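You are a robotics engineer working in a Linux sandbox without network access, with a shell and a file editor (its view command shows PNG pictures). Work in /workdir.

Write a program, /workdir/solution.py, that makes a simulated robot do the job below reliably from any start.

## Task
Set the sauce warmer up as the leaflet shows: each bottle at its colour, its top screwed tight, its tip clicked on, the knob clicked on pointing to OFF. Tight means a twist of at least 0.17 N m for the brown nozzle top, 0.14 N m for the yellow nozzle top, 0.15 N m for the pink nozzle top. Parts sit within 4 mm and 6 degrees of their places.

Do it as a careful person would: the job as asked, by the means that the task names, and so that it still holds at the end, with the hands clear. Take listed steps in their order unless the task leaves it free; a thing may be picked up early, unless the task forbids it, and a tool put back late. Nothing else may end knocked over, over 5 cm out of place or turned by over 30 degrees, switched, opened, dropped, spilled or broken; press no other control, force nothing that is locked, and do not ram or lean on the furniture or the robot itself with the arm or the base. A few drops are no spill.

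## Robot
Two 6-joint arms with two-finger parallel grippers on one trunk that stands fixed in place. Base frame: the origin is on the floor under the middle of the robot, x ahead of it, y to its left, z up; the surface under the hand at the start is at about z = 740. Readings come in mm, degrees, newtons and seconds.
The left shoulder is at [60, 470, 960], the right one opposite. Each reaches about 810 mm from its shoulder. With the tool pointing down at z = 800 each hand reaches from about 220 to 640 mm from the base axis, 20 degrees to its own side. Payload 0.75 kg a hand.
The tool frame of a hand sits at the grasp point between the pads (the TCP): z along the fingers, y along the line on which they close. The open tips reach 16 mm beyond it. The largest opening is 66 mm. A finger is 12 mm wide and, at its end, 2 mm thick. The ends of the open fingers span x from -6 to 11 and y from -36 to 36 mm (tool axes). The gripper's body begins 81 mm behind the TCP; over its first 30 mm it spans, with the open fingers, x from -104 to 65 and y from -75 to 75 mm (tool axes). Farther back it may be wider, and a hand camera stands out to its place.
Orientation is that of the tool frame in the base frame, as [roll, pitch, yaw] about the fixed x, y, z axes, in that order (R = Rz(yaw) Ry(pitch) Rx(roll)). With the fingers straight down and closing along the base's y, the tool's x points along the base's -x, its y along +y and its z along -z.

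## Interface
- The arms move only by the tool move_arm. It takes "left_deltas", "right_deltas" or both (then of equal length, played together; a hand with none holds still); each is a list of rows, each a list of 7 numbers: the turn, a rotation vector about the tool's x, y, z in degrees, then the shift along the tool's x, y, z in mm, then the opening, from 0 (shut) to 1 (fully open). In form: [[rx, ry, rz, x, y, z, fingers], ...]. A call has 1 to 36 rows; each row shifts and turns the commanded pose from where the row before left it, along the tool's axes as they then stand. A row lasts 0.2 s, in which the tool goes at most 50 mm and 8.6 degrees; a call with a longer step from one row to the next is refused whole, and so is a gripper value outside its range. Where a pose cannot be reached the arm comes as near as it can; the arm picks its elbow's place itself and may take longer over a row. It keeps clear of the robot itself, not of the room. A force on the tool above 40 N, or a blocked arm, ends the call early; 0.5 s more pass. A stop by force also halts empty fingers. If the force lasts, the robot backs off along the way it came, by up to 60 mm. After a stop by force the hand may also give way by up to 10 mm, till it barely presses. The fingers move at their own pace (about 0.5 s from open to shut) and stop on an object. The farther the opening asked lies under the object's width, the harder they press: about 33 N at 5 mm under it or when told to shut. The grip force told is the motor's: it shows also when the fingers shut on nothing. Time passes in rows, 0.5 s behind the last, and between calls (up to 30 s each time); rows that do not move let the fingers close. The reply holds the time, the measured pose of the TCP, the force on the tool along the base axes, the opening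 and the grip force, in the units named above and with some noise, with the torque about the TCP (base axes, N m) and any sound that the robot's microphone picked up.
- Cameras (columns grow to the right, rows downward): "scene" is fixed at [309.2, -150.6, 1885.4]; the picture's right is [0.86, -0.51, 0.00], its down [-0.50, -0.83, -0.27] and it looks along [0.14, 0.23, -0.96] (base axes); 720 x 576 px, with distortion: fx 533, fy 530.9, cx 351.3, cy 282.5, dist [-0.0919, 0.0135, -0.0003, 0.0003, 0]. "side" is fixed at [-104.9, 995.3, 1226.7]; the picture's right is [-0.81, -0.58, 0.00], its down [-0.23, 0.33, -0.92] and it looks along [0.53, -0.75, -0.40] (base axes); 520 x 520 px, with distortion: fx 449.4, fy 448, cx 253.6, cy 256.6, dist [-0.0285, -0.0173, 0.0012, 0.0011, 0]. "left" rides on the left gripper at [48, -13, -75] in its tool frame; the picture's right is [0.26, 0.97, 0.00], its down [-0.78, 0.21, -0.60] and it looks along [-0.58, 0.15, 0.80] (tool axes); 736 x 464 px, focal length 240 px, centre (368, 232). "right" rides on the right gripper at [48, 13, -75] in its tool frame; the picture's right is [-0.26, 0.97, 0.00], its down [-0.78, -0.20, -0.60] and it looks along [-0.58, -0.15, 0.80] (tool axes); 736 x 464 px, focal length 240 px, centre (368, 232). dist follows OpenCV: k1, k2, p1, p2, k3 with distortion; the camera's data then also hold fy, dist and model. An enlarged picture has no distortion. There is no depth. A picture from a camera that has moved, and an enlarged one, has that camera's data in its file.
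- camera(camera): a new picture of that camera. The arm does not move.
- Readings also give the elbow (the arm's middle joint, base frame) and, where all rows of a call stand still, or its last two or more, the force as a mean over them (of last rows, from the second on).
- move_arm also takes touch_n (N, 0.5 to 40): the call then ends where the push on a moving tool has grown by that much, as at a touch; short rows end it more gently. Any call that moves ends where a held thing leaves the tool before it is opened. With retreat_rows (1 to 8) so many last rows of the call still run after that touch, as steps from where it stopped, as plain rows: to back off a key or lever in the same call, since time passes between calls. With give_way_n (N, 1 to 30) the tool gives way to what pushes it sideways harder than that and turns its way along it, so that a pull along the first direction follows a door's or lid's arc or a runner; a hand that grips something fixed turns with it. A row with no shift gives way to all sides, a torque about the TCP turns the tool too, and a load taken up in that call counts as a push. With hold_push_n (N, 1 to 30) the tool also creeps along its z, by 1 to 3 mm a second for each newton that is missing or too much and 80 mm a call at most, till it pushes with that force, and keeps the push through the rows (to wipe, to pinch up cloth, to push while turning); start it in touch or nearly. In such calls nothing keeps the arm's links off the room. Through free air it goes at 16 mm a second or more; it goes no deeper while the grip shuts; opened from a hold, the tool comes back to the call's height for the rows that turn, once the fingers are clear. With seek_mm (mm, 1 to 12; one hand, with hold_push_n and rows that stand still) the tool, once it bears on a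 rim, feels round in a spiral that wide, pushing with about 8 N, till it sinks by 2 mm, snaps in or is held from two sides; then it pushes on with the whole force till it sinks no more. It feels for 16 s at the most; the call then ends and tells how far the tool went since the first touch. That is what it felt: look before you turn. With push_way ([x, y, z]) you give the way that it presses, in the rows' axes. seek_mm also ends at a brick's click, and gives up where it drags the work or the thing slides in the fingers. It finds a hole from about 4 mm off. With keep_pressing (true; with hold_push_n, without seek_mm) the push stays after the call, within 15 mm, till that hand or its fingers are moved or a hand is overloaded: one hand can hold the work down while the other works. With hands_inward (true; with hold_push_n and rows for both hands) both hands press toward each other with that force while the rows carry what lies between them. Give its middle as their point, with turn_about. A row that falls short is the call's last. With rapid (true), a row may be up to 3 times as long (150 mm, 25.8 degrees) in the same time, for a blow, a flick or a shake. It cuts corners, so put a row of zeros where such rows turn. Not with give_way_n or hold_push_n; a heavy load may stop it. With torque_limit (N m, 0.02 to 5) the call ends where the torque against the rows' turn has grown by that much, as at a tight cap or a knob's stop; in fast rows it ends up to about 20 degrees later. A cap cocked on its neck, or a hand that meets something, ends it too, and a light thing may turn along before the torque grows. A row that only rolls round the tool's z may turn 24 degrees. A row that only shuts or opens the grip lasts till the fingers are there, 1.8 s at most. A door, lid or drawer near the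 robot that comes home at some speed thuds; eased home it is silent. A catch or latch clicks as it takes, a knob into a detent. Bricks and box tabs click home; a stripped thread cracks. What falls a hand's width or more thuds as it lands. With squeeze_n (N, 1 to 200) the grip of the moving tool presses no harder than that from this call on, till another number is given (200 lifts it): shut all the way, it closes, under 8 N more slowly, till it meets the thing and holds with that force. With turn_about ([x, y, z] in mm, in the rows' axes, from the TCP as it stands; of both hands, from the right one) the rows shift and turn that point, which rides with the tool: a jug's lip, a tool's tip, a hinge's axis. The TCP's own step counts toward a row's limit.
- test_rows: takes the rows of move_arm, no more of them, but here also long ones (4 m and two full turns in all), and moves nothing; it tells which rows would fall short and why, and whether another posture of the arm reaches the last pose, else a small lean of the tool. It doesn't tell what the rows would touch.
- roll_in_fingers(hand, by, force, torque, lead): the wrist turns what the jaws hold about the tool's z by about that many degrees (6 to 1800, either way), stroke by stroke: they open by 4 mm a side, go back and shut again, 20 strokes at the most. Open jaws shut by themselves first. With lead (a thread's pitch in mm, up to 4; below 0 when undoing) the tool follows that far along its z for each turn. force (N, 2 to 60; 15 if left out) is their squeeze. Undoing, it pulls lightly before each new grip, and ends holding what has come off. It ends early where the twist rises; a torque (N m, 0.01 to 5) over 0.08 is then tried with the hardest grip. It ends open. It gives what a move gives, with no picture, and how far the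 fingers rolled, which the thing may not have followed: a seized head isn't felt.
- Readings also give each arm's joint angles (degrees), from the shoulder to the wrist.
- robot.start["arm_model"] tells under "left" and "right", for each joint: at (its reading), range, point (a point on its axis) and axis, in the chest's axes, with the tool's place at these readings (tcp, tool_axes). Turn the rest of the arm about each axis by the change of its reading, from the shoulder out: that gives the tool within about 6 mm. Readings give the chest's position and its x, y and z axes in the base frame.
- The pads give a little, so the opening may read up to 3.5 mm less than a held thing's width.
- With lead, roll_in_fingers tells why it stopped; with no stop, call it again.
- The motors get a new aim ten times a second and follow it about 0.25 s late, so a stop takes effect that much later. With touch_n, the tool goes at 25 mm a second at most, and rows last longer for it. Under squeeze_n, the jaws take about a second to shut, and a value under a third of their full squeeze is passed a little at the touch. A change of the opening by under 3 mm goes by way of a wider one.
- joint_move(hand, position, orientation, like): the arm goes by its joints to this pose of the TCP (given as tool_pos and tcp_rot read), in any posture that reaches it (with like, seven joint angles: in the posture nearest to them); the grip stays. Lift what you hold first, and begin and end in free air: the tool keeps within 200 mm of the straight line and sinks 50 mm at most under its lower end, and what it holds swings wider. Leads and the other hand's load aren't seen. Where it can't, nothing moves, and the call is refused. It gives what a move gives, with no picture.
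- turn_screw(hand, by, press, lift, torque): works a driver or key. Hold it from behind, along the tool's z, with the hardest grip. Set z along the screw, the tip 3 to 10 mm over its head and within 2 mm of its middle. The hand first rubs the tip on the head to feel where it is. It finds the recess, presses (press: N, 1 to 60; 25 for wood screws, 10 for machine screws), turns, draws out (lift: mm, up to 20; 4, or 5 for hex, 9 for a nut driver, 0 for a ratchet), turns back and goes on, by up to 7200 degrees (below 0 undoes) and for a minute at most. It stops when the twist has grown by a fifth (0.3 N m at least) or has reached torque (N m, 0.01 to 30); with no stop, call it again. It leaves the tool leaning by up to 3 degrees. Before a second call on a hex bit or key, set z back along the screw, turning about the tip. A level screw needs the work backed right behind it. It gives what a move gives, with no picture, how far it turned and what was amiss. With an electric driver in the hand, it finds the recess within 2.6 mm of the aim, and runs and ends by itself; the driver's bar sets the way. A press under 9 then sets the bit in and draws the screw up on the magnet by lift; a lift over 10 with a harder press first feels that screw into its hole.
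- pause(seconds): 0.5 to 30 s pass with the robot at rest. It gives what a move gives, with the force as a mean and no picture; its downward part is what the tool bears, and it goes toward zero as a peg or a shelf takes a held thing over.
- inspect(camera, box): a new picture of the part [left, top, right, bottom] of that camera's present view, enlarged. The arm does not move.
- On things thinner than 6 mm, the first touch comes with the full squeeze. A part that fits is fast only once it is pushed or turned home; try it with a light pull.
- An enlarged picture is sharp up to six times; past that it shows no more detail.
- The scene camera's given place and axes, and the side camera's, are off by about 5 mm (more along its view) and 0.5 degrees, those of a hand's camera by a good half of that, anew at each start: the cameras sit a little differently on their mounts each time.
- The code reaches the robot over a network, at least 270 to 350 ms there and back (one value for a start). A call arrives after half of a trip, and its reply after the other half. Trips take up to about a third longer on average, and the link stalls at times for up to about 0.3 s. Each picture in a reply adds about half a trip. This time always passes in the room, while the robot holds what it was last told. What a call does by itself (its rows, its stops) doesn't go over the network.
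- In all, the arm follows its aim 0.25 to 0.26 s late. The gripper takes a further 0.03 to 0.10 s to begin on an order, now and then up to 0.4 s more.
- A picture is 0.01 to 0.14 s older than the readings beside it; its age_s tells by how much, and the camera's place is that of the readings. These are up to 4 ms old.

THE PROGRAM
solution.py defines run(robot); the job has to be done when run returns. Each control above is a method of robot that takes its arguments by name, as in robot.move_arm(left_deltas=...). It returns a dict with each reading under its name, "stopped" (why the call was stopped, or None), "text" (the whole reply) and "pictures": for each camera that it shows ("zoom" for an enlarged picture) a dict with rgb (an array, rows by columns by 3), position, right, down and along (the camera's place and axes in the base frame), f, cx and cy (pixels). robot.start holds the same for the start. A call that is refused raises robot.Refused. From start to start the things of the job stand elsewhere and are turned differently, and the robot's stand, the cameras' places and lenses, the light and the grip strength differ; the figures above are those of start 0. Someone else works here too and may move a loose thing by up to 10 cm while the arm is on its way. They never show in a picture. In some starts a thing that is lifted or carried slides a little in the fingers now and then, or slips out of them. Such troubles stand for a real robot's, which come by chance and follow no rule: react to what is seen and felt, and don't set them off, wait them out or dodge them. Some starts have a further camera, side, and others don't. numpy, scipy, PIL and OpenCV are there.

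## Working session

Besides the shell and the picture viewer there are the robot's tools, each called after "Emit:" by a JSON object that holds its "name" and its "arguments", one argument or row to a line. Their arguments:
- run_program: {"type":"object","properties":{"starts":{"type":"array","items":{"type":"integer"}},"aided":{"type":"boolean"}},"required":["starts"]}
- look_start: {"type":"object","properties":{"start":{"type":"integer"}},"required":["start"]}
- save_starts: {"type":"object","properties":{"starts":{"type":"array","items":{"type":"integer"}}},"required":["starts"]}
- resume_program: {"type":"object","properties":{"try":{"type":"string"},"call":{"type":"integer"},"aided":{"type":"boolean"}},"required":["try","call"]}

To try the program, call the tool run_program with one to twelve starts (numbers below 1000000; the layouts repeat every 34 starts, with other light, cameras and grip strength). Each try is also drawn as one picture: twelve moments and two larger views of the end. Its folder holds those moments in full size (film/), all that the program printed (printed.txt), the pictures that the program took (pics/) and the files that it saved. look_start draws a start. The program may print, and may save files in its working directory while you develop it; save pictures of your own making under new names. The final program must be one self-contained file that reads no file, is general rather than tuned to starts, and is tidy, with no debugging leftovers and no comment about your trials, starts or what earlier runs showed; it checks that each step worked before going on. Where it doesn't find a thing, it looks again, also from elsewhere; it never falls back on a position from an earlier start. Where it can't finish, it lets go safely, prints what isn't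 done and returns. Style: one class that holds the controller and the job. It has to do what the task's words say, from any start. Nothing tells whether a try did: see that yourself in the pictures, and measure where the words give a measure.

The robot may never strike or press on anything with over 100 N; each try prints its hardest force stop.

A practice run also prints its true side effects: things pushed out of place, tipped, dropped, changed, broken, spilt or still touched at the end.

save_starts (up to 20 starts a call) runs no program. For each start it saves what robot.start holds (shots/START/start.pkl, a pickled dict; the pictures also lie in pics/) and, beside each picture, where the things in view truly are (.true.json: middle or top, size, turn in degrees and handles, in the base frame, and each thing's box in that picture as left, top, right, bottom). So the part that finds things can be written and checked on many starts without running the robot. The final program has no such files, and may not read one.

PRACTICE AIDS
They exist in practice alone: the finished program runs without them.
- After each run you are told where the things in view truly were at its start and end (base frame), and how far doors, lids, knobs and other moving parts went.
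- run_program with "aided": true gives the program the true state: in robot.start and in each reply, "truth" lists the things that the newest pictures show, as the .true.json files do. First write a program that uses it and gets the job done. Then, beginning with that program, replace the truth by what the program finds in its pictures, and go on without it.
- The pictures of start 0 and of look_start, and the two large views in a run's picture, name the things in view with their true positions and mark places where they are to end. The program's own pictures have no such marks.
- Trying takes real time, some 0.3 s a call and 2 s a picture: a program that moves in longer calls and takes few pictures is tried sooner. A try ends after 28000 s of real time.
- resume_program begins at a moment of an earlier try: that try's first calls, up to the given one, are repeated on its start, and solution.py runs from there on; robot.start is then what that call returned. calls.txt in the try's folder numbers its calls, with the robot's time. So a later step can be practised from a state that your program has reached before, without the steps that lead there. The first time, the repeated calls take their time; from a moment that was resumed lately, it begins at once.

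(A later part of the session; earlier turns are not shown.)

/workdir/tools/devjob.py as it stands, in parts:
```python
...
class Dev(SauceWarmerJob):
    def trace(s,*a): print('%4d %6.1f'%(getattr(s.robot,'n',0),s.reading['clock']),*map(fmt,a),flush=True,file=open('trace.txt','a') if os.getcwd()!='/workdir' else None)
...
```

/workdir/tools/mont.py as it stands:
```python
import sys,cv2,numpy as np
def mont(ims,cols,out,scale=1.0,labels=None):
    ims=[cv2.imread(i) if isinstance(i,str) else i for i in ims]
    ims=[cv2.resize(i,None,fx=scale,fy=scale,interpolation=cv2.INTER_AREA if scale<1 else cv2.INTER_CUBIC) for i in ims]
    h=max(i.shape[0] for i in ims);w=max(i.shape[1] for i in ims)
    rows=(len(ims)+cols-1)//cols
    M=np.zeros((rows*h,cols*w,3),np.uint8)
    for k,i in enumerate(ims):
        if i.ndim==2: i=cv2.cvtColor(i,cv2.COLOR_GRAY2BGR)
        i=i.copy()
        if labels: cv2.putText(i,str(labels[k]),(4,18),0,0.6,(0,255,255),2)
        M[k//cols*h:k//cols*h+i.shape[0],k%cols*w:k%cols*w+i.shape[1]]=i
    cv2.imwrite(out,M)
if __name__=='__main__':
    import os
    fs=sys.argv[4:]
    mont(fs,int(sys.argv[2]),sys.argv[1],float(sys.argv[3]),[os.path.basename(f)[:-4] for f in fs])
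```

```bash
cd /workdir && cat > tools/tr.sh <<'E'
#!/bin/bash
# tr.sh RUN from to [exclude-regex]
awk -v a=${2:-0} -v b=${3:-99999} '$1+0>=a && $1+0<=b' /workdir/runs/$1/trace.txt | grep -Ev "${4:-search|settle|NOTE out}" | cut -c1-190 | sed -E 's/^ *([0-9]+) +[0-9.]+ /\1 /'
E
chmod +x tools/tr.sh; tools/tr.sh 018_start0 39 240; echo; tools/tr.sh 018_start21 39
```

```text
40 measure housing 0.80 0.60 <480.3 179.7 740.1 y-90.7 t0.1> [-0.51 -0.29 0.07] [0.44 0.05 0.00]
40 plan pan 4.78 left True <2.0 45.8 82.7 y180.0 t0.0> <486.6 212.1 760.0 y-90.7 t0.0>
42 measure pan 0.63 0.55 <604.7 556.5 739.5 y75.8 t0.2> [0.82 0.97 -0.48] [0.00 0.00 0.00]
45 shut 2.60 32.80 [-0.30 0.44 -0.32]
47 held pan 0.76 0.34 [0.0 0.1 -1.6] [-2.9 0.0 0.0] 2.60
50 held pan 0.63 0.34 [-0.00 -0.11 1.00] [0.60 -0.36 -0.05] 2.60
55 held pan 0.70 0.34 [-0.00 0.04 0.15] [0.06 0.16 -0.05] 2.60
55 probe sunk 19.2 of 14 off [-0.2 -0.3] <533.0 208.5 885.3 y89.5 t2.6> F [4.3 -2.2 1.9] Mz 0.017 op 2.60 33.10
56 home [ 0.7 -1.9 -0.1] <533.4 207.0 841.9 y89.1 t2.4> F [10.2 -6.1 14.2] Mz -0.054 op 2.60 33.20
62 measure pan 0.76 0.56 <487.4 212.5 761.8 y-90.6 t0.7> [0.8 0.4 1.8] [0.00 0.00 0.00]
62 seated pan [1.1 0.6 1.8] 2.80 0.12
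62 SAVED pan
62 plan plate 0.72 left True <35.5 -2.0 20.7 y90.0 t0.0> <488.4 212.9 836.2 y89.4 t0.0>
64 measure plate 0.79 0.83 <397.8 562.8 740.6 y85.6 t0.2> [-0.19 0.33 0.62] [0.03 0.00 0.00]
67 shut 15.60 32.80 [1.5 0.6 0.5]
69 held plate 0.79 0.44 [0.26 -0.19 -0.30] [0.09 0.57 -0.19] 15.60
71 held plate 0.79 0.44 [0.01 -0.03 -0.02] [-0.01 0.06 -0.00] 15.60
79 held plate 0.76 0.44 [-0.14 0.01 -0.22] [0.4 -3.7 -0.3] 15.60
79 probe sunk -0.4 of 8.5 off [ 3.4 -1. ] <494.2 247.7 860.8 y180.0 t1.1> F [0.6 -1.0 10.3] Mz -0.118 op 15.60 33.10
84 held plate 0.77 0.44 [-0.17 -0.08 -0.31] [-0.2 -4.8 0.2] 15.60
84 probe sunk -1.1 of 8.5 off [ 5.7 -1. ] <497.6 247.6 861.1 y179.1 t2.2> F [1.6 -0.6 11.4] Mz 0.023 op 15.60 32.90
89 held plate 0.83 0.45 [0.06 0.04 -0.19] [-0.18 -0.97 0.07] 15.60
89 probe sunk 6.2 of 8.5 off [-0.2 -0. ] <493.6 248.6 857.0 y179.1 t7.7> F [-1.1 -0.4 6.3] Mz 0.007 op 15.60 32.90
95 measure plate 0.76 0.83 <488.7 213.0 835.6 y-90.7 t0.1> [0.36 0.09 -0.66] [0.00 0.00 0.00]
95 seated plate [0.37 0.07 -0.66] -0.49 -0.14
95 SAVED plate
95 plan brown bottle 5.03 right False <-1.8 -1.8 115.6 y-135.0 t20.0> <275.9 80.0 740.0 y30.0 t0.0>
98 measure brown bottle 0.55 0.95 <605.4 -131.9 740.7 y0.0 t0.1> [-0.67 -0.00 0.73] [0.86 0.05 0.00]
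101 shut 50.40 32.70 [0.08 -0.55 -0.05]
103 held brown bottle 0.60 0.99 [-0.19 -0.02 0.19] [-0.04 0.27 0.00] 50.40
105 held brown bottle 0.57 0.98 [0.12 0.08 -0.14] [-0.04 -0.03 0.00] 50.40
107 set down [-0.12 0.85 1.15]
111 plan brown bottle 1.28 left True <0.5 -1.9 113.7 y105.0 t0.0> <489.6 283.9 765.1 y-0.7 t0.0>
114 measure brown bottle 0.47 1.00 <275.6 81.0 741.4 y30.0 t0.3> [-0.36 0.14 1.43] [0.80 0.10 0.00]
117 shut 50.70 32.70 [1.27 0.23 -0.70]
119 held brown bottle 0.50 0.99 [0.11 -0.13 0.07] [0.10 0.24 -0.00] 50.70
121 measure plate 0.85 0.40 <488.8 213.4 835.7 y-90.8 t0.1> [0.08 0.47 0.14] [0.67 0.00 0.00]
122 held brown bottle 0.47 0.99 [0.17 -0.17 -0.15] [-0.10 -0.08 -0.00] 50.70
127 held brown bottle 0.49 0.99 [0.27 -0.05 -0.10] [0.02 0.08 -0.00] 50.70
127 probe sunk 16.3 of 14 off [ 0.9 -0.4] <491.4 281.0 944.4 y104.2 t0.4> F [2.7 -2.2 5.4] Mz -0.051 op 50.70 33.00
128 home [-0.1 -0.4 -1.1] <491.8 280.6 877.0 y104.2 t0.3> F [2.4 -0.7 8.1] Mz -0.023 op 50.70 33.20
134 measure brown bottle 0.51 0.81 <491.7 283.8 765.4 y-90.8 t0.3> [1.9 -0.6 0.1] [0.80 0.00 0.00]
134 seated brown bottle [1.49 -0.21 0.09] 0.23 -0.00
134 SAVED brown bottle
134 plan yellow bottle 7.56 left True <-4.8 4.8 115.3 y135.0 t40.0> <488.8 213.4 765.2 y74.2 t0.0>
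136 measure yellow bottle 0.51 0.83 <568.5 -42.7 740.3 y-0.0 t0.1> [-0.81 0.21 0.31] [0.00 0.60 0.00]
139 shut 50.40 33.00 [-0.90 -0.47 0.79]
141 held yellow bottle 0.62 0.86 [-0.33 -0.16 -0.57] [-0.15 1.10 0.02] 50.40
143 measure plate 0.76 0.17 <488.7 212.5 835.1 y-90.8 t0.1> [-0.10 -0.90 -0.61] [0.11 0.11 0.00]
144 held yellow bottle 0.67 0.86 [0.40 0.02 0.08] [0.02 0.32 -0.00] 50.40
148 held yellow bottle 0.61 0.86 [-0.09 -0.03 0.01] [0.03 0.02 -0.00] 50.40
148 probe sunk 15.0 of 14 off [-0.5 -0.6] <481.6 208.9 947.7 y-150.6 t41.5> F [2.3 -2.5 4.9] Mz -0.043 op 50.40 32.80
149 home [ 0.8 -2.   0. ] <482.8 206.7 880.2 y-150.4 t41.8> F [1.3 -2.8 6.3] Mz 0.002 op 50.40 33.00
155 measure yellow bottle 0.61 0.79 <490.3 209.9 764.1 y-90.8 t0.4> [1.6 -2.7 -0.5] [0.00 0.40 0.00]
155 seated yellow bottle [1.3 -2.0 -0.5] -0.32 -0.00
155 SAVED yellow bottle
155 plan pink bottle 1.68 right False <1.4 1.4 113.7 y-135.0 t0.0> <275.9 20.0 740.0 y15.0 t0.0>
158 measure pink bottle 0.52 1.00 <497.4 -133.4 741.3 y-0.0 t0.1> [-0.43 0.34 1.26] [0.00 0.00 0.91]
161 shut 49.40 33.00 [0.77 1.36 0.63]
163 held pink bottle 0.56 0.99 [-0.42 0.37 0.15] [-0.21 0.40 0.01] 49.40
165 held pink bottle 0.55 0.99 [-0.22 -0.16 0.28] [-0.20 0.06 -0.00] 49.40
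167 set down [0.76 0.06 1.13]
171 plan pink bottle 1.19 left True <1.0 -1.7 113.7 y120.0 t0.0> <487.8 141.5 764.7 y-15.8 t0.0>
174 measure pink bottle 0.45 1.00 <276.1 20.3 741.8 y15.0 t0.3> [-1.0 -0.6 1.8] [0.03 0.00 0.70]
178 shut 50.70 33.50 [0.68 1.30 0.64]
180 held pink bottle 0.54 0.99 [0.75 -0.13 0.10] [0.44 0.24 0.00] 50.70
182 measure plate 0.79 0.21 <488.8 211.2 835.4 y-90.8 t0.2> [0.08 -1.33 0.29] [0.00 0.11 0.11]
183 held pink bottle 0.48 0.99 [0.10 -0.00 -0.10] [-0.00 0.01 0.00] 50.70
188 held pink bottle 0.52 0.99 [0.16 -0.03 -0.04] [0.07 0.15 -0.00] 50.70
188 probe sunk 14.5 of 14 off [0.8 0.3] <489.3 138.1 947.6 y104.4 t0.6> F [19.6 -15.2 3.4] Mz 0.000 op 50.70 32.60
189 home [ 0.6 -0.7 -0.8] <489.9 137.4 878.6 y104.3 t0.9> F [9.7 -8.6 14.4] Mz -0.000 op 50.70 32.70
195 measure pink bottle 0.46 0.82 <487.3 138.3 764.7 y-90.8 t1.2> [-0.5 -1.9 -0.3] [0.00 0.00 0.80]
195 seated pink bottle [1.34 -0.48 -0.35] 0.22 0.01
195 SAVED pink bottle
195 plan brown top 3.09 right False <0.1 0.1 22.7 y-120.0 t8.0> <309.9 60.0 740.0 y-15.0 t0.0>
198 measure brown top 0.75 1.00 <483.7 -61.4 739.5 y-0.0 t0.3> [-0.26 -0.02 -0.55] [1.00 0.00 0.00]
204 shut 38.50 32.70 [0.36 -0.11 -0.49]
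206 held brown top 0.56 0.89 [-0.22 0.07 -0.99] [-0.61 0.42 0.01] 38.50
208 held brown top 0.59 0.90 [0.25 0.18 -0.10] [0.71 -0.81 -0.01] 38.50
210 set down [0.12 1.33 0.33]
214 plan brown top 1.56 left True <1.4 -1.4 21.7 y135.0 t0.0> <491.1 284.3 908.3 y-0.8 t0.0>
217 measure brown top 0.73 1.00 <310.3 62.2 740.5 y-15.0 t0.3> [0.73 0.19 0.47] [1.00 0.00 0.00]
220 shut 38.50 32.90 [-0.47 1.15 -1.27]
222 held brown top 0.68 0.90 [-0.22 -0.29 -0.29] [0.51 -1.12 0.01] 38.50
224 measure brown bottle 0.43 0.53 <490.9 283.8 765.0 y-90.8 t0.2> [-0.20 -0.48 -0.38] [0.71 0.07 0.04]
225 held brown top 0.69 0.90 [0.10 -0.06 -0.15] [0.37 0.15 0.00] 38.50
230 held brown top 0.65 0.90 [-0.07 0.03 0.14] [-0.04 0.07 -0.00] 38.50
230 probe sunk 1.3 of 5.7 off [ 2.5 -0.7] <493.7 282.1 932.1 y133.9 t1.3> F [8.2 -3.6 19.2] Mz 0.085 op 38.50 33.20
237 held brown top 0.65 0.90 [0.10 -0.00 -0.17] [0.28 0.33 0.00] 38.50
237 probe sunk 1.6 of 5.7 off [ 3.6 -0.2] <495.0 282.5 931.9 y134.1 t1.1> F [7.7 -3.5 18.9] Mz 0.064 op 38.50 32.30

40 measure housing 0.80 0.64 <491.5 223.9 740.5 y-92.9 t0.1> [-0.18 -0.37 0.46] [0.27 0.15 0.00]
40 plan pan 4.83 left True <2.0 45.8 82.7 y180.0 t0.0> <499.1 255.7 760.5 y-92.9 t0.0>
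42 measure pan 0.66 0.56 <566.8 579.4 740.1 y78.7 t0.0> [0.95 0.88 0.13] [0.00 0.00 0.00]
45 shut 2.70 27.10 [-0.0 0.5 -2.1]
47 held pan 0.60 0.39 [0.01 0.37 1.10] [-0.80 0.38 -0.05] 2.70
50 held pan 0.74 0.39 [0.01 0.54 -0.97] [-0.78 -0.83 -0.03] 2.70
54 held pan 0.77 0.39 [0.00 0.14 -0.17] [0.01 -0.13 -0.08] 2.70
54 probe sunk 17.9 of 14 off [ 0.3 -0.6] <544.0 250.3 886.9 y87.0 t1.6> F [4.5 -2.4 2.3] Mz -0.012 op 2.70 27.10
55 home [ 1.1 -1.  -0.3] <545.3 249.2 840.7 y86.8 t1.5> F [5.7 -3.1 7.1] Mz -0.099 op 2.70 27.60
61 measure pan 0.77 0.57 <499.9 256.7 761.0 y-92.8 t0.8> [0.82 0.98 0.45] [0.00 0.00 0.00]
61 seated pan [1.28 0.84 0.45] 1.50 0.11
61 SAVED pan
61 plan plate 0.76 left True <-35.5 -2.0 20.7 y90.0 t0.0> <501.0 256.3 835.5 y87.2 t0.0>
63 measure plate 0.82 0.86 <372.2 567.1 741.1 y69.5 t0.2> [-0.12 -0.42 1.07] [0.07 0.00 0.00]
68 shut 15.80 27.50 [-0.65 0.45 0.53]
70 held plate 0.77 0.60 [0.44 0.00 -0.22] [-0.15 -0.07 0.26] 15.80
72 held plate 0.75 0.60 [0.06 -0.02 0.01] [-0.01 -0.09 0.03] 15.80
75 held plate 0.75 0.60 [0.08 -0.05 -0.29] [0.07 0.32 0.03] 15.80
75 probe sunk 7.9 of 8.5 off [-0.3 -0.8] <500.6 220.0 856.2 y177.1 t0.1> F [5.7 -3.1 15.8] Mz 0.021 op 15.80 27.20
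81 measure plate 0.81 0.84 <501.0 256.0 836.0 y-93.0 t0.1> [-0.03 -0.34 0.57] [0.19 0.00 0.00]
81 seated plate [-0.00 -0.34 0.57] 0.68 -0.16
81 SAVED plate
81 plan brown bottle 4.13 right False <-1.8 -1.8 115.6 y-135.0 t20.0> <275.9 0.0 740.0 y15.0 t0.0>
84 measure brown bottle 0.47 1.00 <627.2 -205.9 741.5 y-0.0 t0.3> [-0.2 1.2 1.5] [0.82 0.00 0.00]
90 shut 49.30 27.10 [-0.5 -0.4 -2.3]
92 held brown bottle 0.53 0.99 [-1.3 -0.2 -1.8] [-0.46 0.58 0.02] 49.30
94 held brown bottle 0.48 0.99 [-0.61 -0.19 0.48] [-0.10 0.42 0.01] 49.30
96 set down [2.5 3.1 2.9]
100 plan brown bottle 1.34 left True <1.0 -1.7 113.7 y120.0 t0.0> <504.7 326.9 765.5 y-18.0 t0.0>
103 measure brown bottle 0.45 1.00 <277.8 1.2 740.6 y15.0 t0.2> [-0.9 -3.0 0.6] [0.80 0.00 0.00]
108 shut 50.90 26.40 [0.2 0.3 -1.7]
110 held brown bottle 0.53 0.99 [-0.89 0.04 -0.69] [0.63 -0.23 0.00] 50.90
112 measure plate 0.83 0.41 <501.4 256.2 835.5 y-93.0 t0.2> [0.33 0.25 -0.55] [0.54 0.00 0.00]
113 held brown bottle 0.49 0.99 [0.27 -0.14 -0.26] [-0.14 -0.10 0.00] 50.90
118 held brown bottle 0.49 0.99 [0.17 -0.05 -0.06] [-0.00 -0.02 -0.00] 50.90
118 probe sunk 15.5 of 14 off [ 1.3 -0.2] <505.8 325.7 943.2 y101.9 t0.9> F [2.8 -1.6 5.6] Mz 0.003 op 50.90 27.40
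119 home [-0.1  0.4 -0.9] <506.6 325.8 875.3 y102.0 t0.7> F [-2.5 -0.1 7.9] Mz -0.016 op 50.90 27.00
125 measure brown bottle 0.50 0.81 <506.9 327.2 765.9 y-93.0 t0.2> [1.8 0.1 0.7] [0.90 0.00 0.00]
125 seated brown bottle [1.6 0.4 0.7] 0.82 -0.00
125 SAVED brown bottle
125 plan yellow bottle 5.89 left True <-3.4 3.4 115.8 y135.0 t30.0> <501.4 256.2 765.0 y72.0 t0.0>
127 measure yellow bottle 0.53 0.89 <526.4 -33.1 740.6 y0.0 t0.1> [-0.07 -0.48 0.63] [0.00 0.80 0.00]
133 shut 50.40 27.00 [0.8 0.8 -4.4]
135 held yellow bottle 0.63 0.96 [-0.77 -0.04 -0.14] [0.15 -0.72 -0.01] 50.40
137 measure plate 0.87 0.24 <500.8 256.1 835.1 y-93.1 t0.0> [-0.52 -0.11 -0.43] [0.09 0.23 0.00]
138 held yellow bottle 0.68 0.96 [-0.02 0.13 0.22] [0.22 0.82 -0.01] 50.40
146 held yellow bottle 0.69 0.96 [0.07 0.03 -0.06] [-0.07 0.17 0.00] 50.40
146 probe sunk 16.7 of 14 off [-1.7 -0.1] <494.8 253.2 941.5 y-153.4 t30.1> F [1.8 -2.2 5.0] Mz -0.024 op 50.40 27.10
147 home [0.8 0.5 0. ] <495.1 253.9 875.6 y-153.0 t30.6> F [2.6 -2.0 7.1] Mz -0.010 op 50.20 27.70
153 measure yellow bottle 0.54 0.80 <500.6 257.4 764.5 y-93.1 t0.2> [-0.21 1.29 -0.02] [0.00 0.80 0.00]
153 seated yellow bottle [0.14 1.16 -0.02] 0.06 -0.00
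153 SAVED yellow bottle
153 plan pink bottle 4.80 right False <-4.1 -2.4 115.8 y-150.0 t30.0> <275.9 0.0 740.0 y30.0 t0.0>
156 measure pink bottle 0.49 0.88 <608.1 -114.1 742.3 y0.0 t0.3> [0.9 1.4 2.3] [0.00 0.00 0.30]
161 shut 49.30 27.50 [0.17 0.10 0.47]
163 held pink bottle 0.57 0.99 [-0.5 0.1 -2.2] [-0.38 0.01 0.02] 49.30
165 held pink bottle 0.63 0.96 [-0.71 0.00 -0.06] [-1.0 2.6 0.1] 49.30
167 set down [1.2 2.6 4.1]
171 plan pink bottle 1.23 left True <0.5 -1.9 113.7 y105.0 t0.0> <497.0 185.2 764.5 y-3.1 t0.0>
174 measure pink bottle 0.43 1.00 <277.9 2.5 741.4 y30.0 t0.2> [1.1 -1.8 1.4] [0.00 0.00 0.70]
177 shut 50.90 27.30 [-0.15 0.14 -0.30]
179 held pink bottle 0.51 1.00 [-0.96 0.07 0.25] [0.16 0.40 -0.00] 50.90
181 measure plate 0.92 0.22 <501.1 256.8 835.4 y-93.1 t0.0> [0.29 0.69 0.35] [0.11 0.00 0.11]
182 held pink bottle 0.51 1.00 [0.28 0.00 -0.26] [0.05 -0.17 0.00] 50.90
186 held pink bottle 0.49 1.00 [-0.01 0.03 0.02] [0.01 0.14 -0.00] 50.90
186 probe sunk 17.4 of 14 off [-0.1 -0.1] <497.1 184.4 943.6 y101.9 t0.4> F [1.8 -1.4 4.6] Mz 0.051 op 50.90 26.90
187 home [ 0.5 -1.8 -0.6] <497.8 183.0 877.8 y102.2 t0.7> F [5.6 -3.9 10.4] Mz 0.018 op 50.90 27.30
193 measure pink bottle 0.46 0.81 <497.2 185.5 765.9 y-93.1 t0.2> [-0.14 -0.43 0.97] [0.00 0.00 0.90]
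193 seated pink bottle [-0.19 -0.01 0.97] 1.07 -0.00
193 SAVED pink bottle
193 plan brown top 1.91 left True <0.5 -1.9 21.7 y105.0 t0.0> <506.6 327.6 908.8 y72.0 t0.0>
195 measure brown top 0.77 1.00 <378.3 21.0 740.3 y0.0 t0.4> [-0.21 -0.29 0.31] [1.00 0.00 0.00]
198 shut 39.00 26.90 [0.74 0.24 0.92]
200 held brown top 0.70 0.93 [0.05 -0.02 -0.47] [-0.19 -0.40 -0.00] 39.00
202 measure brown bottle 0.53 0.48 <506.7 327.3 766.1 y-93.0 t0.1> [0.05 -0.32 0.18] [0.87 0.00 0.00]
203 held brown top 0.73 0.93 [0.04 -0.01 -0.05] [0.03 0.07 0.00] 39.00
211 held brown top 0.59 0.93 [-0.07 -0.08 0.13] [0.8 2.4 -0.0] 39.00
211 probe sunk 2.9 of 5.7 off [ 3.1 -0.3] <511.9 327.0 933.3 y176.7 t0.6> F [10.7 -2.6 17.4] Mz -0.006 op 39.00 27.00
217 measure brown top 0.34 1.00 <507.4 326.4 909.3 y-93.0 t0.4> [0.81 -0.60 0.31] [1.00 0.00 0.00]
217 FAILED Traceback (most recent call last):
```

```bash
cd /workdir; tools/tr.sh 018_start0 225 310 "held|NOTE out" | cut -c1-130 | head -60; tools/tr.sh 018_start21 203 212 "held"; python3 tools/mont.py view/m.png 3 0.75 runs/018_start0/fits/02{24,25,30}*.jpg runs/018_start21/fits/0{193,202,217}*.jpg
```

```text
226 settle [-0.2 -0.9 1.5] [-0.25 0.06 0.05]
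227 settle [0.6 0.4 3.1] [0.09 -0.15 -0.12]
228 settle [0.23 0.08 0.15] [0.08 -0.12 -0.17]
230 probe sunk 1.3 of 5.7 off [ 2.5 -0.7] <493.7 282.1 932.1 y133.9 t1.3> F [8.2 -3.6 19.2] Mz 0.085 op 38.50 33.20
232 settle [-1.2 0.4 -1.8] [-0.02 0.28 0.27]
233 settle [-0.8 0.1 -2.4] [-0.15 0.02 0.05]
234 settle [-0.9 0.2 -2.5] [-0.13 0.05 0.05]
235 settle [0.3 0.6 -2.4] [0.11 -0.41 -0.01]
237 probe sunk 1.6 of 5.7 off [ 3.6 -0.2] <495.0 282.5 931.9 y134.1 t1.1> F [7.7 -3.5 18.9] Mz 0.064 op 38.50 32.30
239 settle [-1.3 1.6 -2.0] [0.23 0.47 0.20]
240 settle [-0.2 0.6 -2.3] [-0.04 0.32 -0.03]
242 probe sunk 1.5 of 5.7 off [ 0.7 -0.2] <491.8 282.6 931.8 y134.3 t1.4> F [7.6 -4.5 17.1] Mz 0.029 op 38.50 33.40
244 settle [1.4 -2.3 0.5] [-0.12 -0.33 -0.06]
245 settle [0.1 -1.8 -0.1] [-0.07 -0.14 -0.04]
246 settle [0.44 -0.21 0.26] [-0.04 -0.13 0.03]
248 probe sunk 1.8 of 5.7 off [ 1.3 -4. ] <492.7 278.6 931.6 y134.2 t1.3> F [4.9 -1.8 17.1] Mz -0.014 op 38.50 33.00
250 settle [-1.21 -0.52 -0.92] [0.19 0.14 0.03]
251 settle [0.4 1.5 -1.5] [0.10 0.13 0.08]
252 settle [0.1 -0.8 -1.6] [-0.04 0.08 -0.02]
253 settle [-0.6 0.2 -2.2] [0.11 0.43 0.07]
255 probe sunk 1.4 of 5.7 off [3.1 0.2] <494.2 283.1 932.1 y134.1 t1.6> F [9.0 -4.0 17.4] Mz 0.054 op 38.50 32.80
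257 settle [-0.79 0.13 -0.44] [0.03 -0.06 0.24]
258 settle [2.1 0.7 -0.7] [-0.04 -0.25 -0.25]
259 settle [1.21 0.03 -1.05] [0.03 -0.07 0.13]
260 settle [-0.6 0.0 -1.6] [0.23 0.37 -0.05]
262 probe sunk 1.1 of 5.7 off [ 1.6 -1.8] <492.6 281.2 932.2 y134.2 t2.2> F [7.0 -3.3 16.9] Mz -0.040 op 38.50 33.10
264 settle [1.29 -1.30 -0.56] [-0.34 -0.36 -0.03]
265 settle [-1.20 0.50 -0.76] [0.15 0.28 -0.07]
266 settle [-0.90 0.30 -0.66] [0.11 0.19 -0.08]
267 settle [-0.40 -0.10 -0.76] [0.03 0.03 -0.10]
269 probe sunk 1.5 of 5.7 off [ 3.8 -2.4] <494.9 280.5 932.0 y134.3 t1.7> F [7.5 -3.3 18.0] Mz 0.054 op 38.50 32.90
271 settle [-1.6 1.3 1.5] [-0.16 -0.06 0.02]
272 settle [0.97 0.01 1.40] [-0.33 -0.64 -0.06]
273 settle [-0.03 0.41 1.00] [-0.16 -0.26 -0.06]
275 probe sunk 1.4 of 5.7 off [1.5 1.1] <492.7 284.1 932.0 y134.1 t1.6> F [6.3 -3.7 17.3] Mz 0.076 op 38.50 33.50
277 settle [-0.76 0.03 -0.09] [-0.15 0.01 0.18]
278 settle [0.63 -0.07 -0.89] [-0.10 -0.15 0.17]
280 probe sunk 1.4 of 5.7 off [ 0.7 -4.2] <491.8 278.6 931.9 y134.0 t2.3> F [7.5 -3.5 17.6] Mz -0.021 op 38.50 33.30
282 settle [0.51 -0.79 0.90] [-0.18 -0.16 0.07]
283 settle [-1.19 -0.09 0.10] [0.38 0.22 -0.18]
284 settle [-0.39 0.01 -0.30] [0.14 0.11 -0.11]
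286 probe sunk 1.5 of 5.7 off [5.1 0.2] <496.2 283.4 931.9 y134.3 t2.9> F [8.0 -2.7 18.0] Mz 0.093 op 38.50 33.20
288 settle [-1.03 0.27 1.04] [-0.06 -0.30 0.11]
289 settle [1.26 -0.53 1.14] [-0.22 -0.68 0.13]
290 settle [0.46 0.67 1.04] [-0.13 -0.32 -0.22]
291 settle [0.36 0.58 0.83] [-0.11 -0.23 -0.03]
293 probe sunk 1.4 of 5.7 off [-0.5 -0.8] <490.5 282.4 931.8 y133.7 t3.3> F [6.6 -3.7 16.7] Mz 0.048 op 38.50 33.00
295 settle [1.8 -0.4 -0.2] [-0.03 -0.29 0.02]
296 settle [-1.6 0.4 0.5] [0.13 0.35 0.01]
297 settle [1.18 -0.63 0.41] [-0.20 -0.43 0.04]
298 settle [-0.01 -0.03 0.21] [-0.12 -0.17 0.07]
300 probe sunk 1.2 of 5.7 off [ 4.4 -4.6] <495.4 278.6 932.1 y134.1 t3.3> F [7.9 -3.7 16.5] Mz -0.012 op 38.50 33.20
302 settle [-1.43 0.79 -1.06] [0.13 0.14 0.56]
303 settle [1.27 -0.51 -0.96] [-0.17 -0.63 0.05]
304 settle [-0.73 0.19 -1.16] [-0.01 -0.03 -0.01]
305 settle [-0.73 -0.21 -1.26] [-0.09 0.02 0.01]
306 settle [-0.53 -0.31 -1.36] [-0.09 0.01 -0.09]
308 probe sunk 1.1 of 5.7 off [3.8 2.2] <494.8 285.5 932.1 y134.3 t3.5> F [8.1 -3.5 16.4] Mz 0.037 op 38.50 33.20
309 FAILED Traceback (most recent call last):
204 settle [-1.38 -1.50 -1.20] [0.21 0.01 -0.36]
205 settle [-1.2 -1.6 -0.7] [-0.18 0.02 -0.13]
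206 settle [0.42 0.56 -0.09] [-0.29 -0.21 -0.10]
207 settle [0.63 0.46 0.30] [-0.30 -0.26 -0.10]
208 settle [0.62 0.76 0.59] [-0.26 -0.28 -0.10]
209 settle [0.30 0.02 0.93] [0.37 -0.47 0.38]
211 probe sunk 2.9 of 5.7 off [ 3.1 -0.3] <511.9 327.0 933.3 y176.7 t0.6> F [10.7 -2.6 17.4] Mz -0.006 op 39.00 27.00
```

View /workdir/view/m.png

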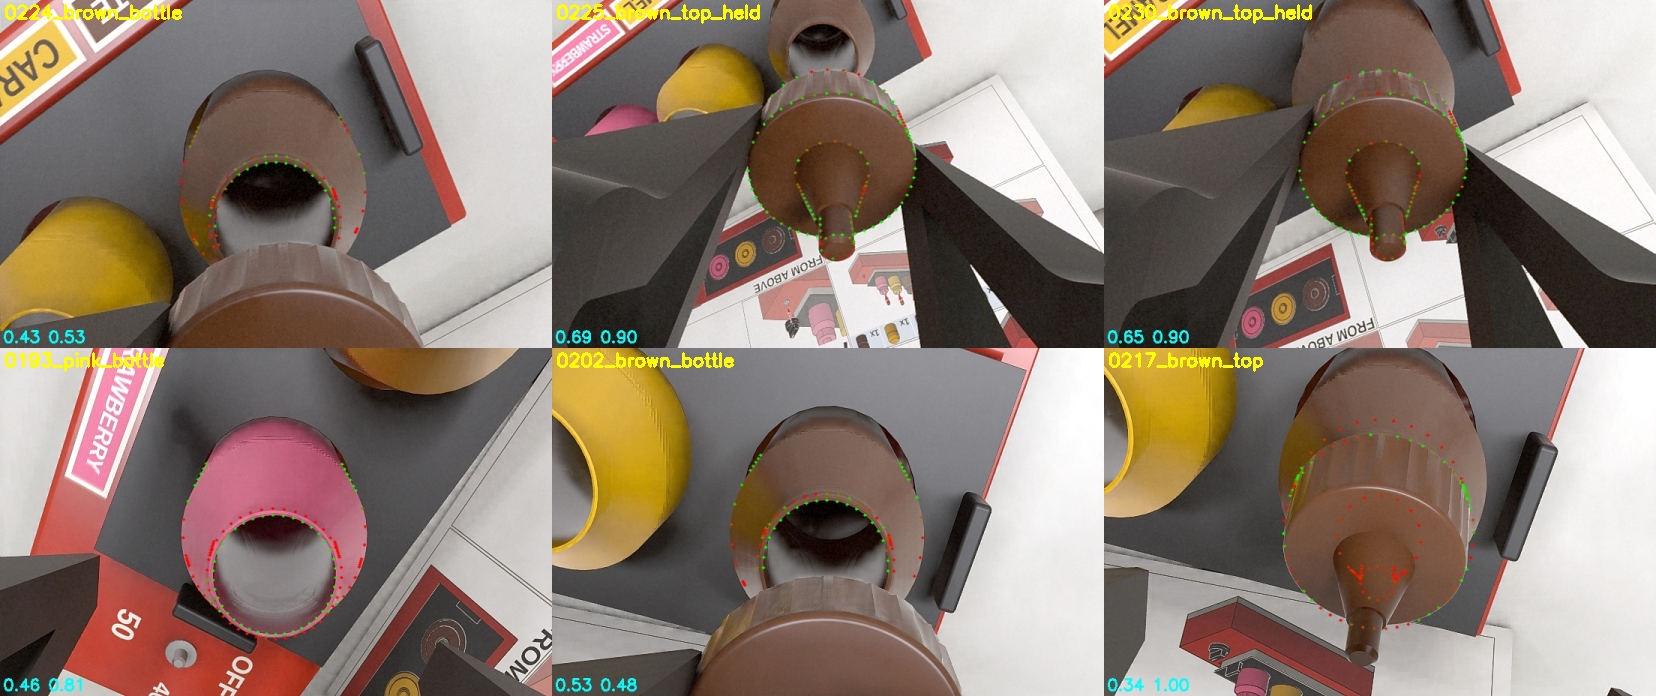

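```bash
cd /workdir && python3 tools/mont.py view/m.png 2 1.1 runs/018_start0/fits/0{136,144,174,180}*.jpg; sed -n 1,200p tools/geo.py | grep -n "def " ; sed -n '/def dimsfit/,$p' tools/geo.py
```

```text
7:def housing(L=312,W=133,H=84,wl=226,ww=96,wx=-32,wy=5.5,lx=-35,lp=72,ly=-54,ll=69,lw=16,foot=14,sx=118,sy=5.5,sr=7,sz=2):
12:def fingers(op,x0=-2.5,x1=8.5,z=16,b0=-12,b1=30,t0=2,t1=18,bo=30):
19:def draw(view,fits,scale=1):
26:def tpose(t): return pose([*t['centre'][:2],740],rot_z(t['yaw']*DEG))
27:def handviews(L):
33:def boot(v,body,Tw):
41:def pan(L=224,W=94,H=84,bl=224,bw=94,fz=2,il=221,iw=91):
45:def plate(L=232,W=98,H=13,t=4,p=72,r=27,tx=113.5,tt=4,tw=32,th=33):
51:def bottle(r=26,z1=122,rn=16.5,z2=135,H=149,ri=15.5): return turned([(r,0),(r,z1),(rn,z2),(rn,H)],[(0,2),(2,3)],[24,32,0,40],[rim(circle(ri,24),H,90,180)])
52:def top(r=20,z1=16,rc=8.5,rc2=4,z2=32,rs=3.25,H=42): return turned([(r,0),(r,z1),(rc,z1),(rc2,z2),(rs,z2),(rs,H)],[(0,1),(2,3),(4,5)],[32,48,16,0,0,12])
53:def cap(r=7,z1=15.5,rt=5,H=19): return turned([(r,0),(r,z1),(rt,H)],[(0,2)],[24,16,24])
54:def knob(r=17,z1=10,r2=15,z2=14,bl=30,bw=10,H=26): return turned([(r,0),(r,z1),(r2,z2)],[(0,2)],[32,32,24],[rim(rectangle(bw,bl,(3,8)),H),posts(bw,bl,z2,H,3)],[grid((-bw/2,bw/2),(-bl/2,bl/2),(z2,H))])
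55:def leaflet(): return shape([line([0,0,0],[1,0,0],2,UP,UP)],[np.vstack([grid((-210,210),(-96,60),(0,)),grid((-210,210),(96,),(265,))])])
58:def defaults(f): return {k:float(p.default) for k,p in inspect.signature(f).parameters.items() if p.default is not inspect._empty}
59:def dimsfit(build,D,items,widths,fixed=(),bl=lambda v:()):
79:def fingers(op=66,x0=-2.3,x1=8.0,z=17,y0=1,b0=-8,c0=1,b1=22,c1=1,t0=2.5,xo=8,t1=16,bo=22):
def dimsfit(build,D,items,widths,fixed=(),bl=lambda v:()):
    """items: view,T,prior,spread"""
    keys=[k for k in D if k not in fixed];N=len(keys)
    for wd in widths:
        body=build(**D);pert=[build(**{**D,k:D[k]+.001}) for k in keys];A=np.eye(N)*.3;b=np.zeros(N);keep=[]
        for it in items:
            u,T=it.view,it.T;s=visible_edges(u,body,T,bl(u))
            if len(s.points)<12: it.sup=0;continue
            pl,st=edge_peaks(u,s,2.5*wd+2,1);lk=st*np.exp(-.5*(pl/wd)**2);j=lk.argmax(1);rows=np.arange(len(j))
            off=lambda X:np.sum((project(u,X)-s.pixels)*s.normals,1);n0=len(outline_from(body,inv(T)[:3,3])[0])
            Qs=[outline_from(p,inv(T)[:3,3])[0] for p in pert]
            J=np.stack([off(apply(T,Q[s.index]))*1e3 if len(Q)==n0 else rows*0. for Q in Qs]+[off(apply(nudged(T,e,np.zeros(3)),s.points))*1e4 for e in np.eye(6)*1e-4],1)
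            w=lk[rows,j];H=J.T@(J*w[:,None]);g=J.T@(w*pl[rows,j]);bk=inv(T)@it.prior
            H[N:,N:]+=np.diag(it.spread**-2.);g[N:]+=np.r_[rotvec(bk[:3,:3]),bk[:3,3]]/it.spread**2
            Hc=np.linalg.inv(H[N:,N:]);A+=H[:N,:N]-H[:N,N:]@Hc@H[N:,:N];b+=g[:N]-H[:N,N:]@Hc@g[N:];keep.append((it,Hc,H[N:,:N],g[N:]));it.sup=w.mean();it.seen=s;it.weights=w
        x=np.linalg.solve(A,b)
        for k,a in zip(keys,x): D[k]+=a
        for it,Hc,Hn,g in keep: it.T=it.pose=nudged(it.T,Hc@(g-Hn@x),np.zeros(3))
    print({k:round(float(v),2) for k,v in D.items()},'sup %.2f min %.2f'%(np.mean([i.sup for i in items]),min(i.sup for i in items)))
    return D
def fingers(op=66,x0=-2.3,x1=8.0,z=17,y0=1,b0=-8,c0=1,b1=22,c1=1,t0=2.5,xo=8,t1=16,bo=22):
    E=[];S=[]
    for s in(-1,1):
        y=s*op/2;n=[0,-s,0]
        E+=[line([x0,y+s*y0,z],[x1,y+s*y0,z],10,n,[0,0,1]),line([x0,y+s*y0,z],[b0,y+s*c0,-35],16,n,[-1,0,0]),line([xo,y+s*t0,z],[bo,y+s*t1,-35],16,[1,0,0],[0,s,0]),line([x1,y+s*y0,z],[b1,y+s*c1,-35],8,n,[1,0,0])]
        S+=[np.vstack([grid((x0+1,x1-1),(y+s*(y0+.2),y+s*(y0+.5)),(z-1,)),grid((-7,25),(y+s*4,y+s*16),(-60,))])]
    return shape(E,S)
```

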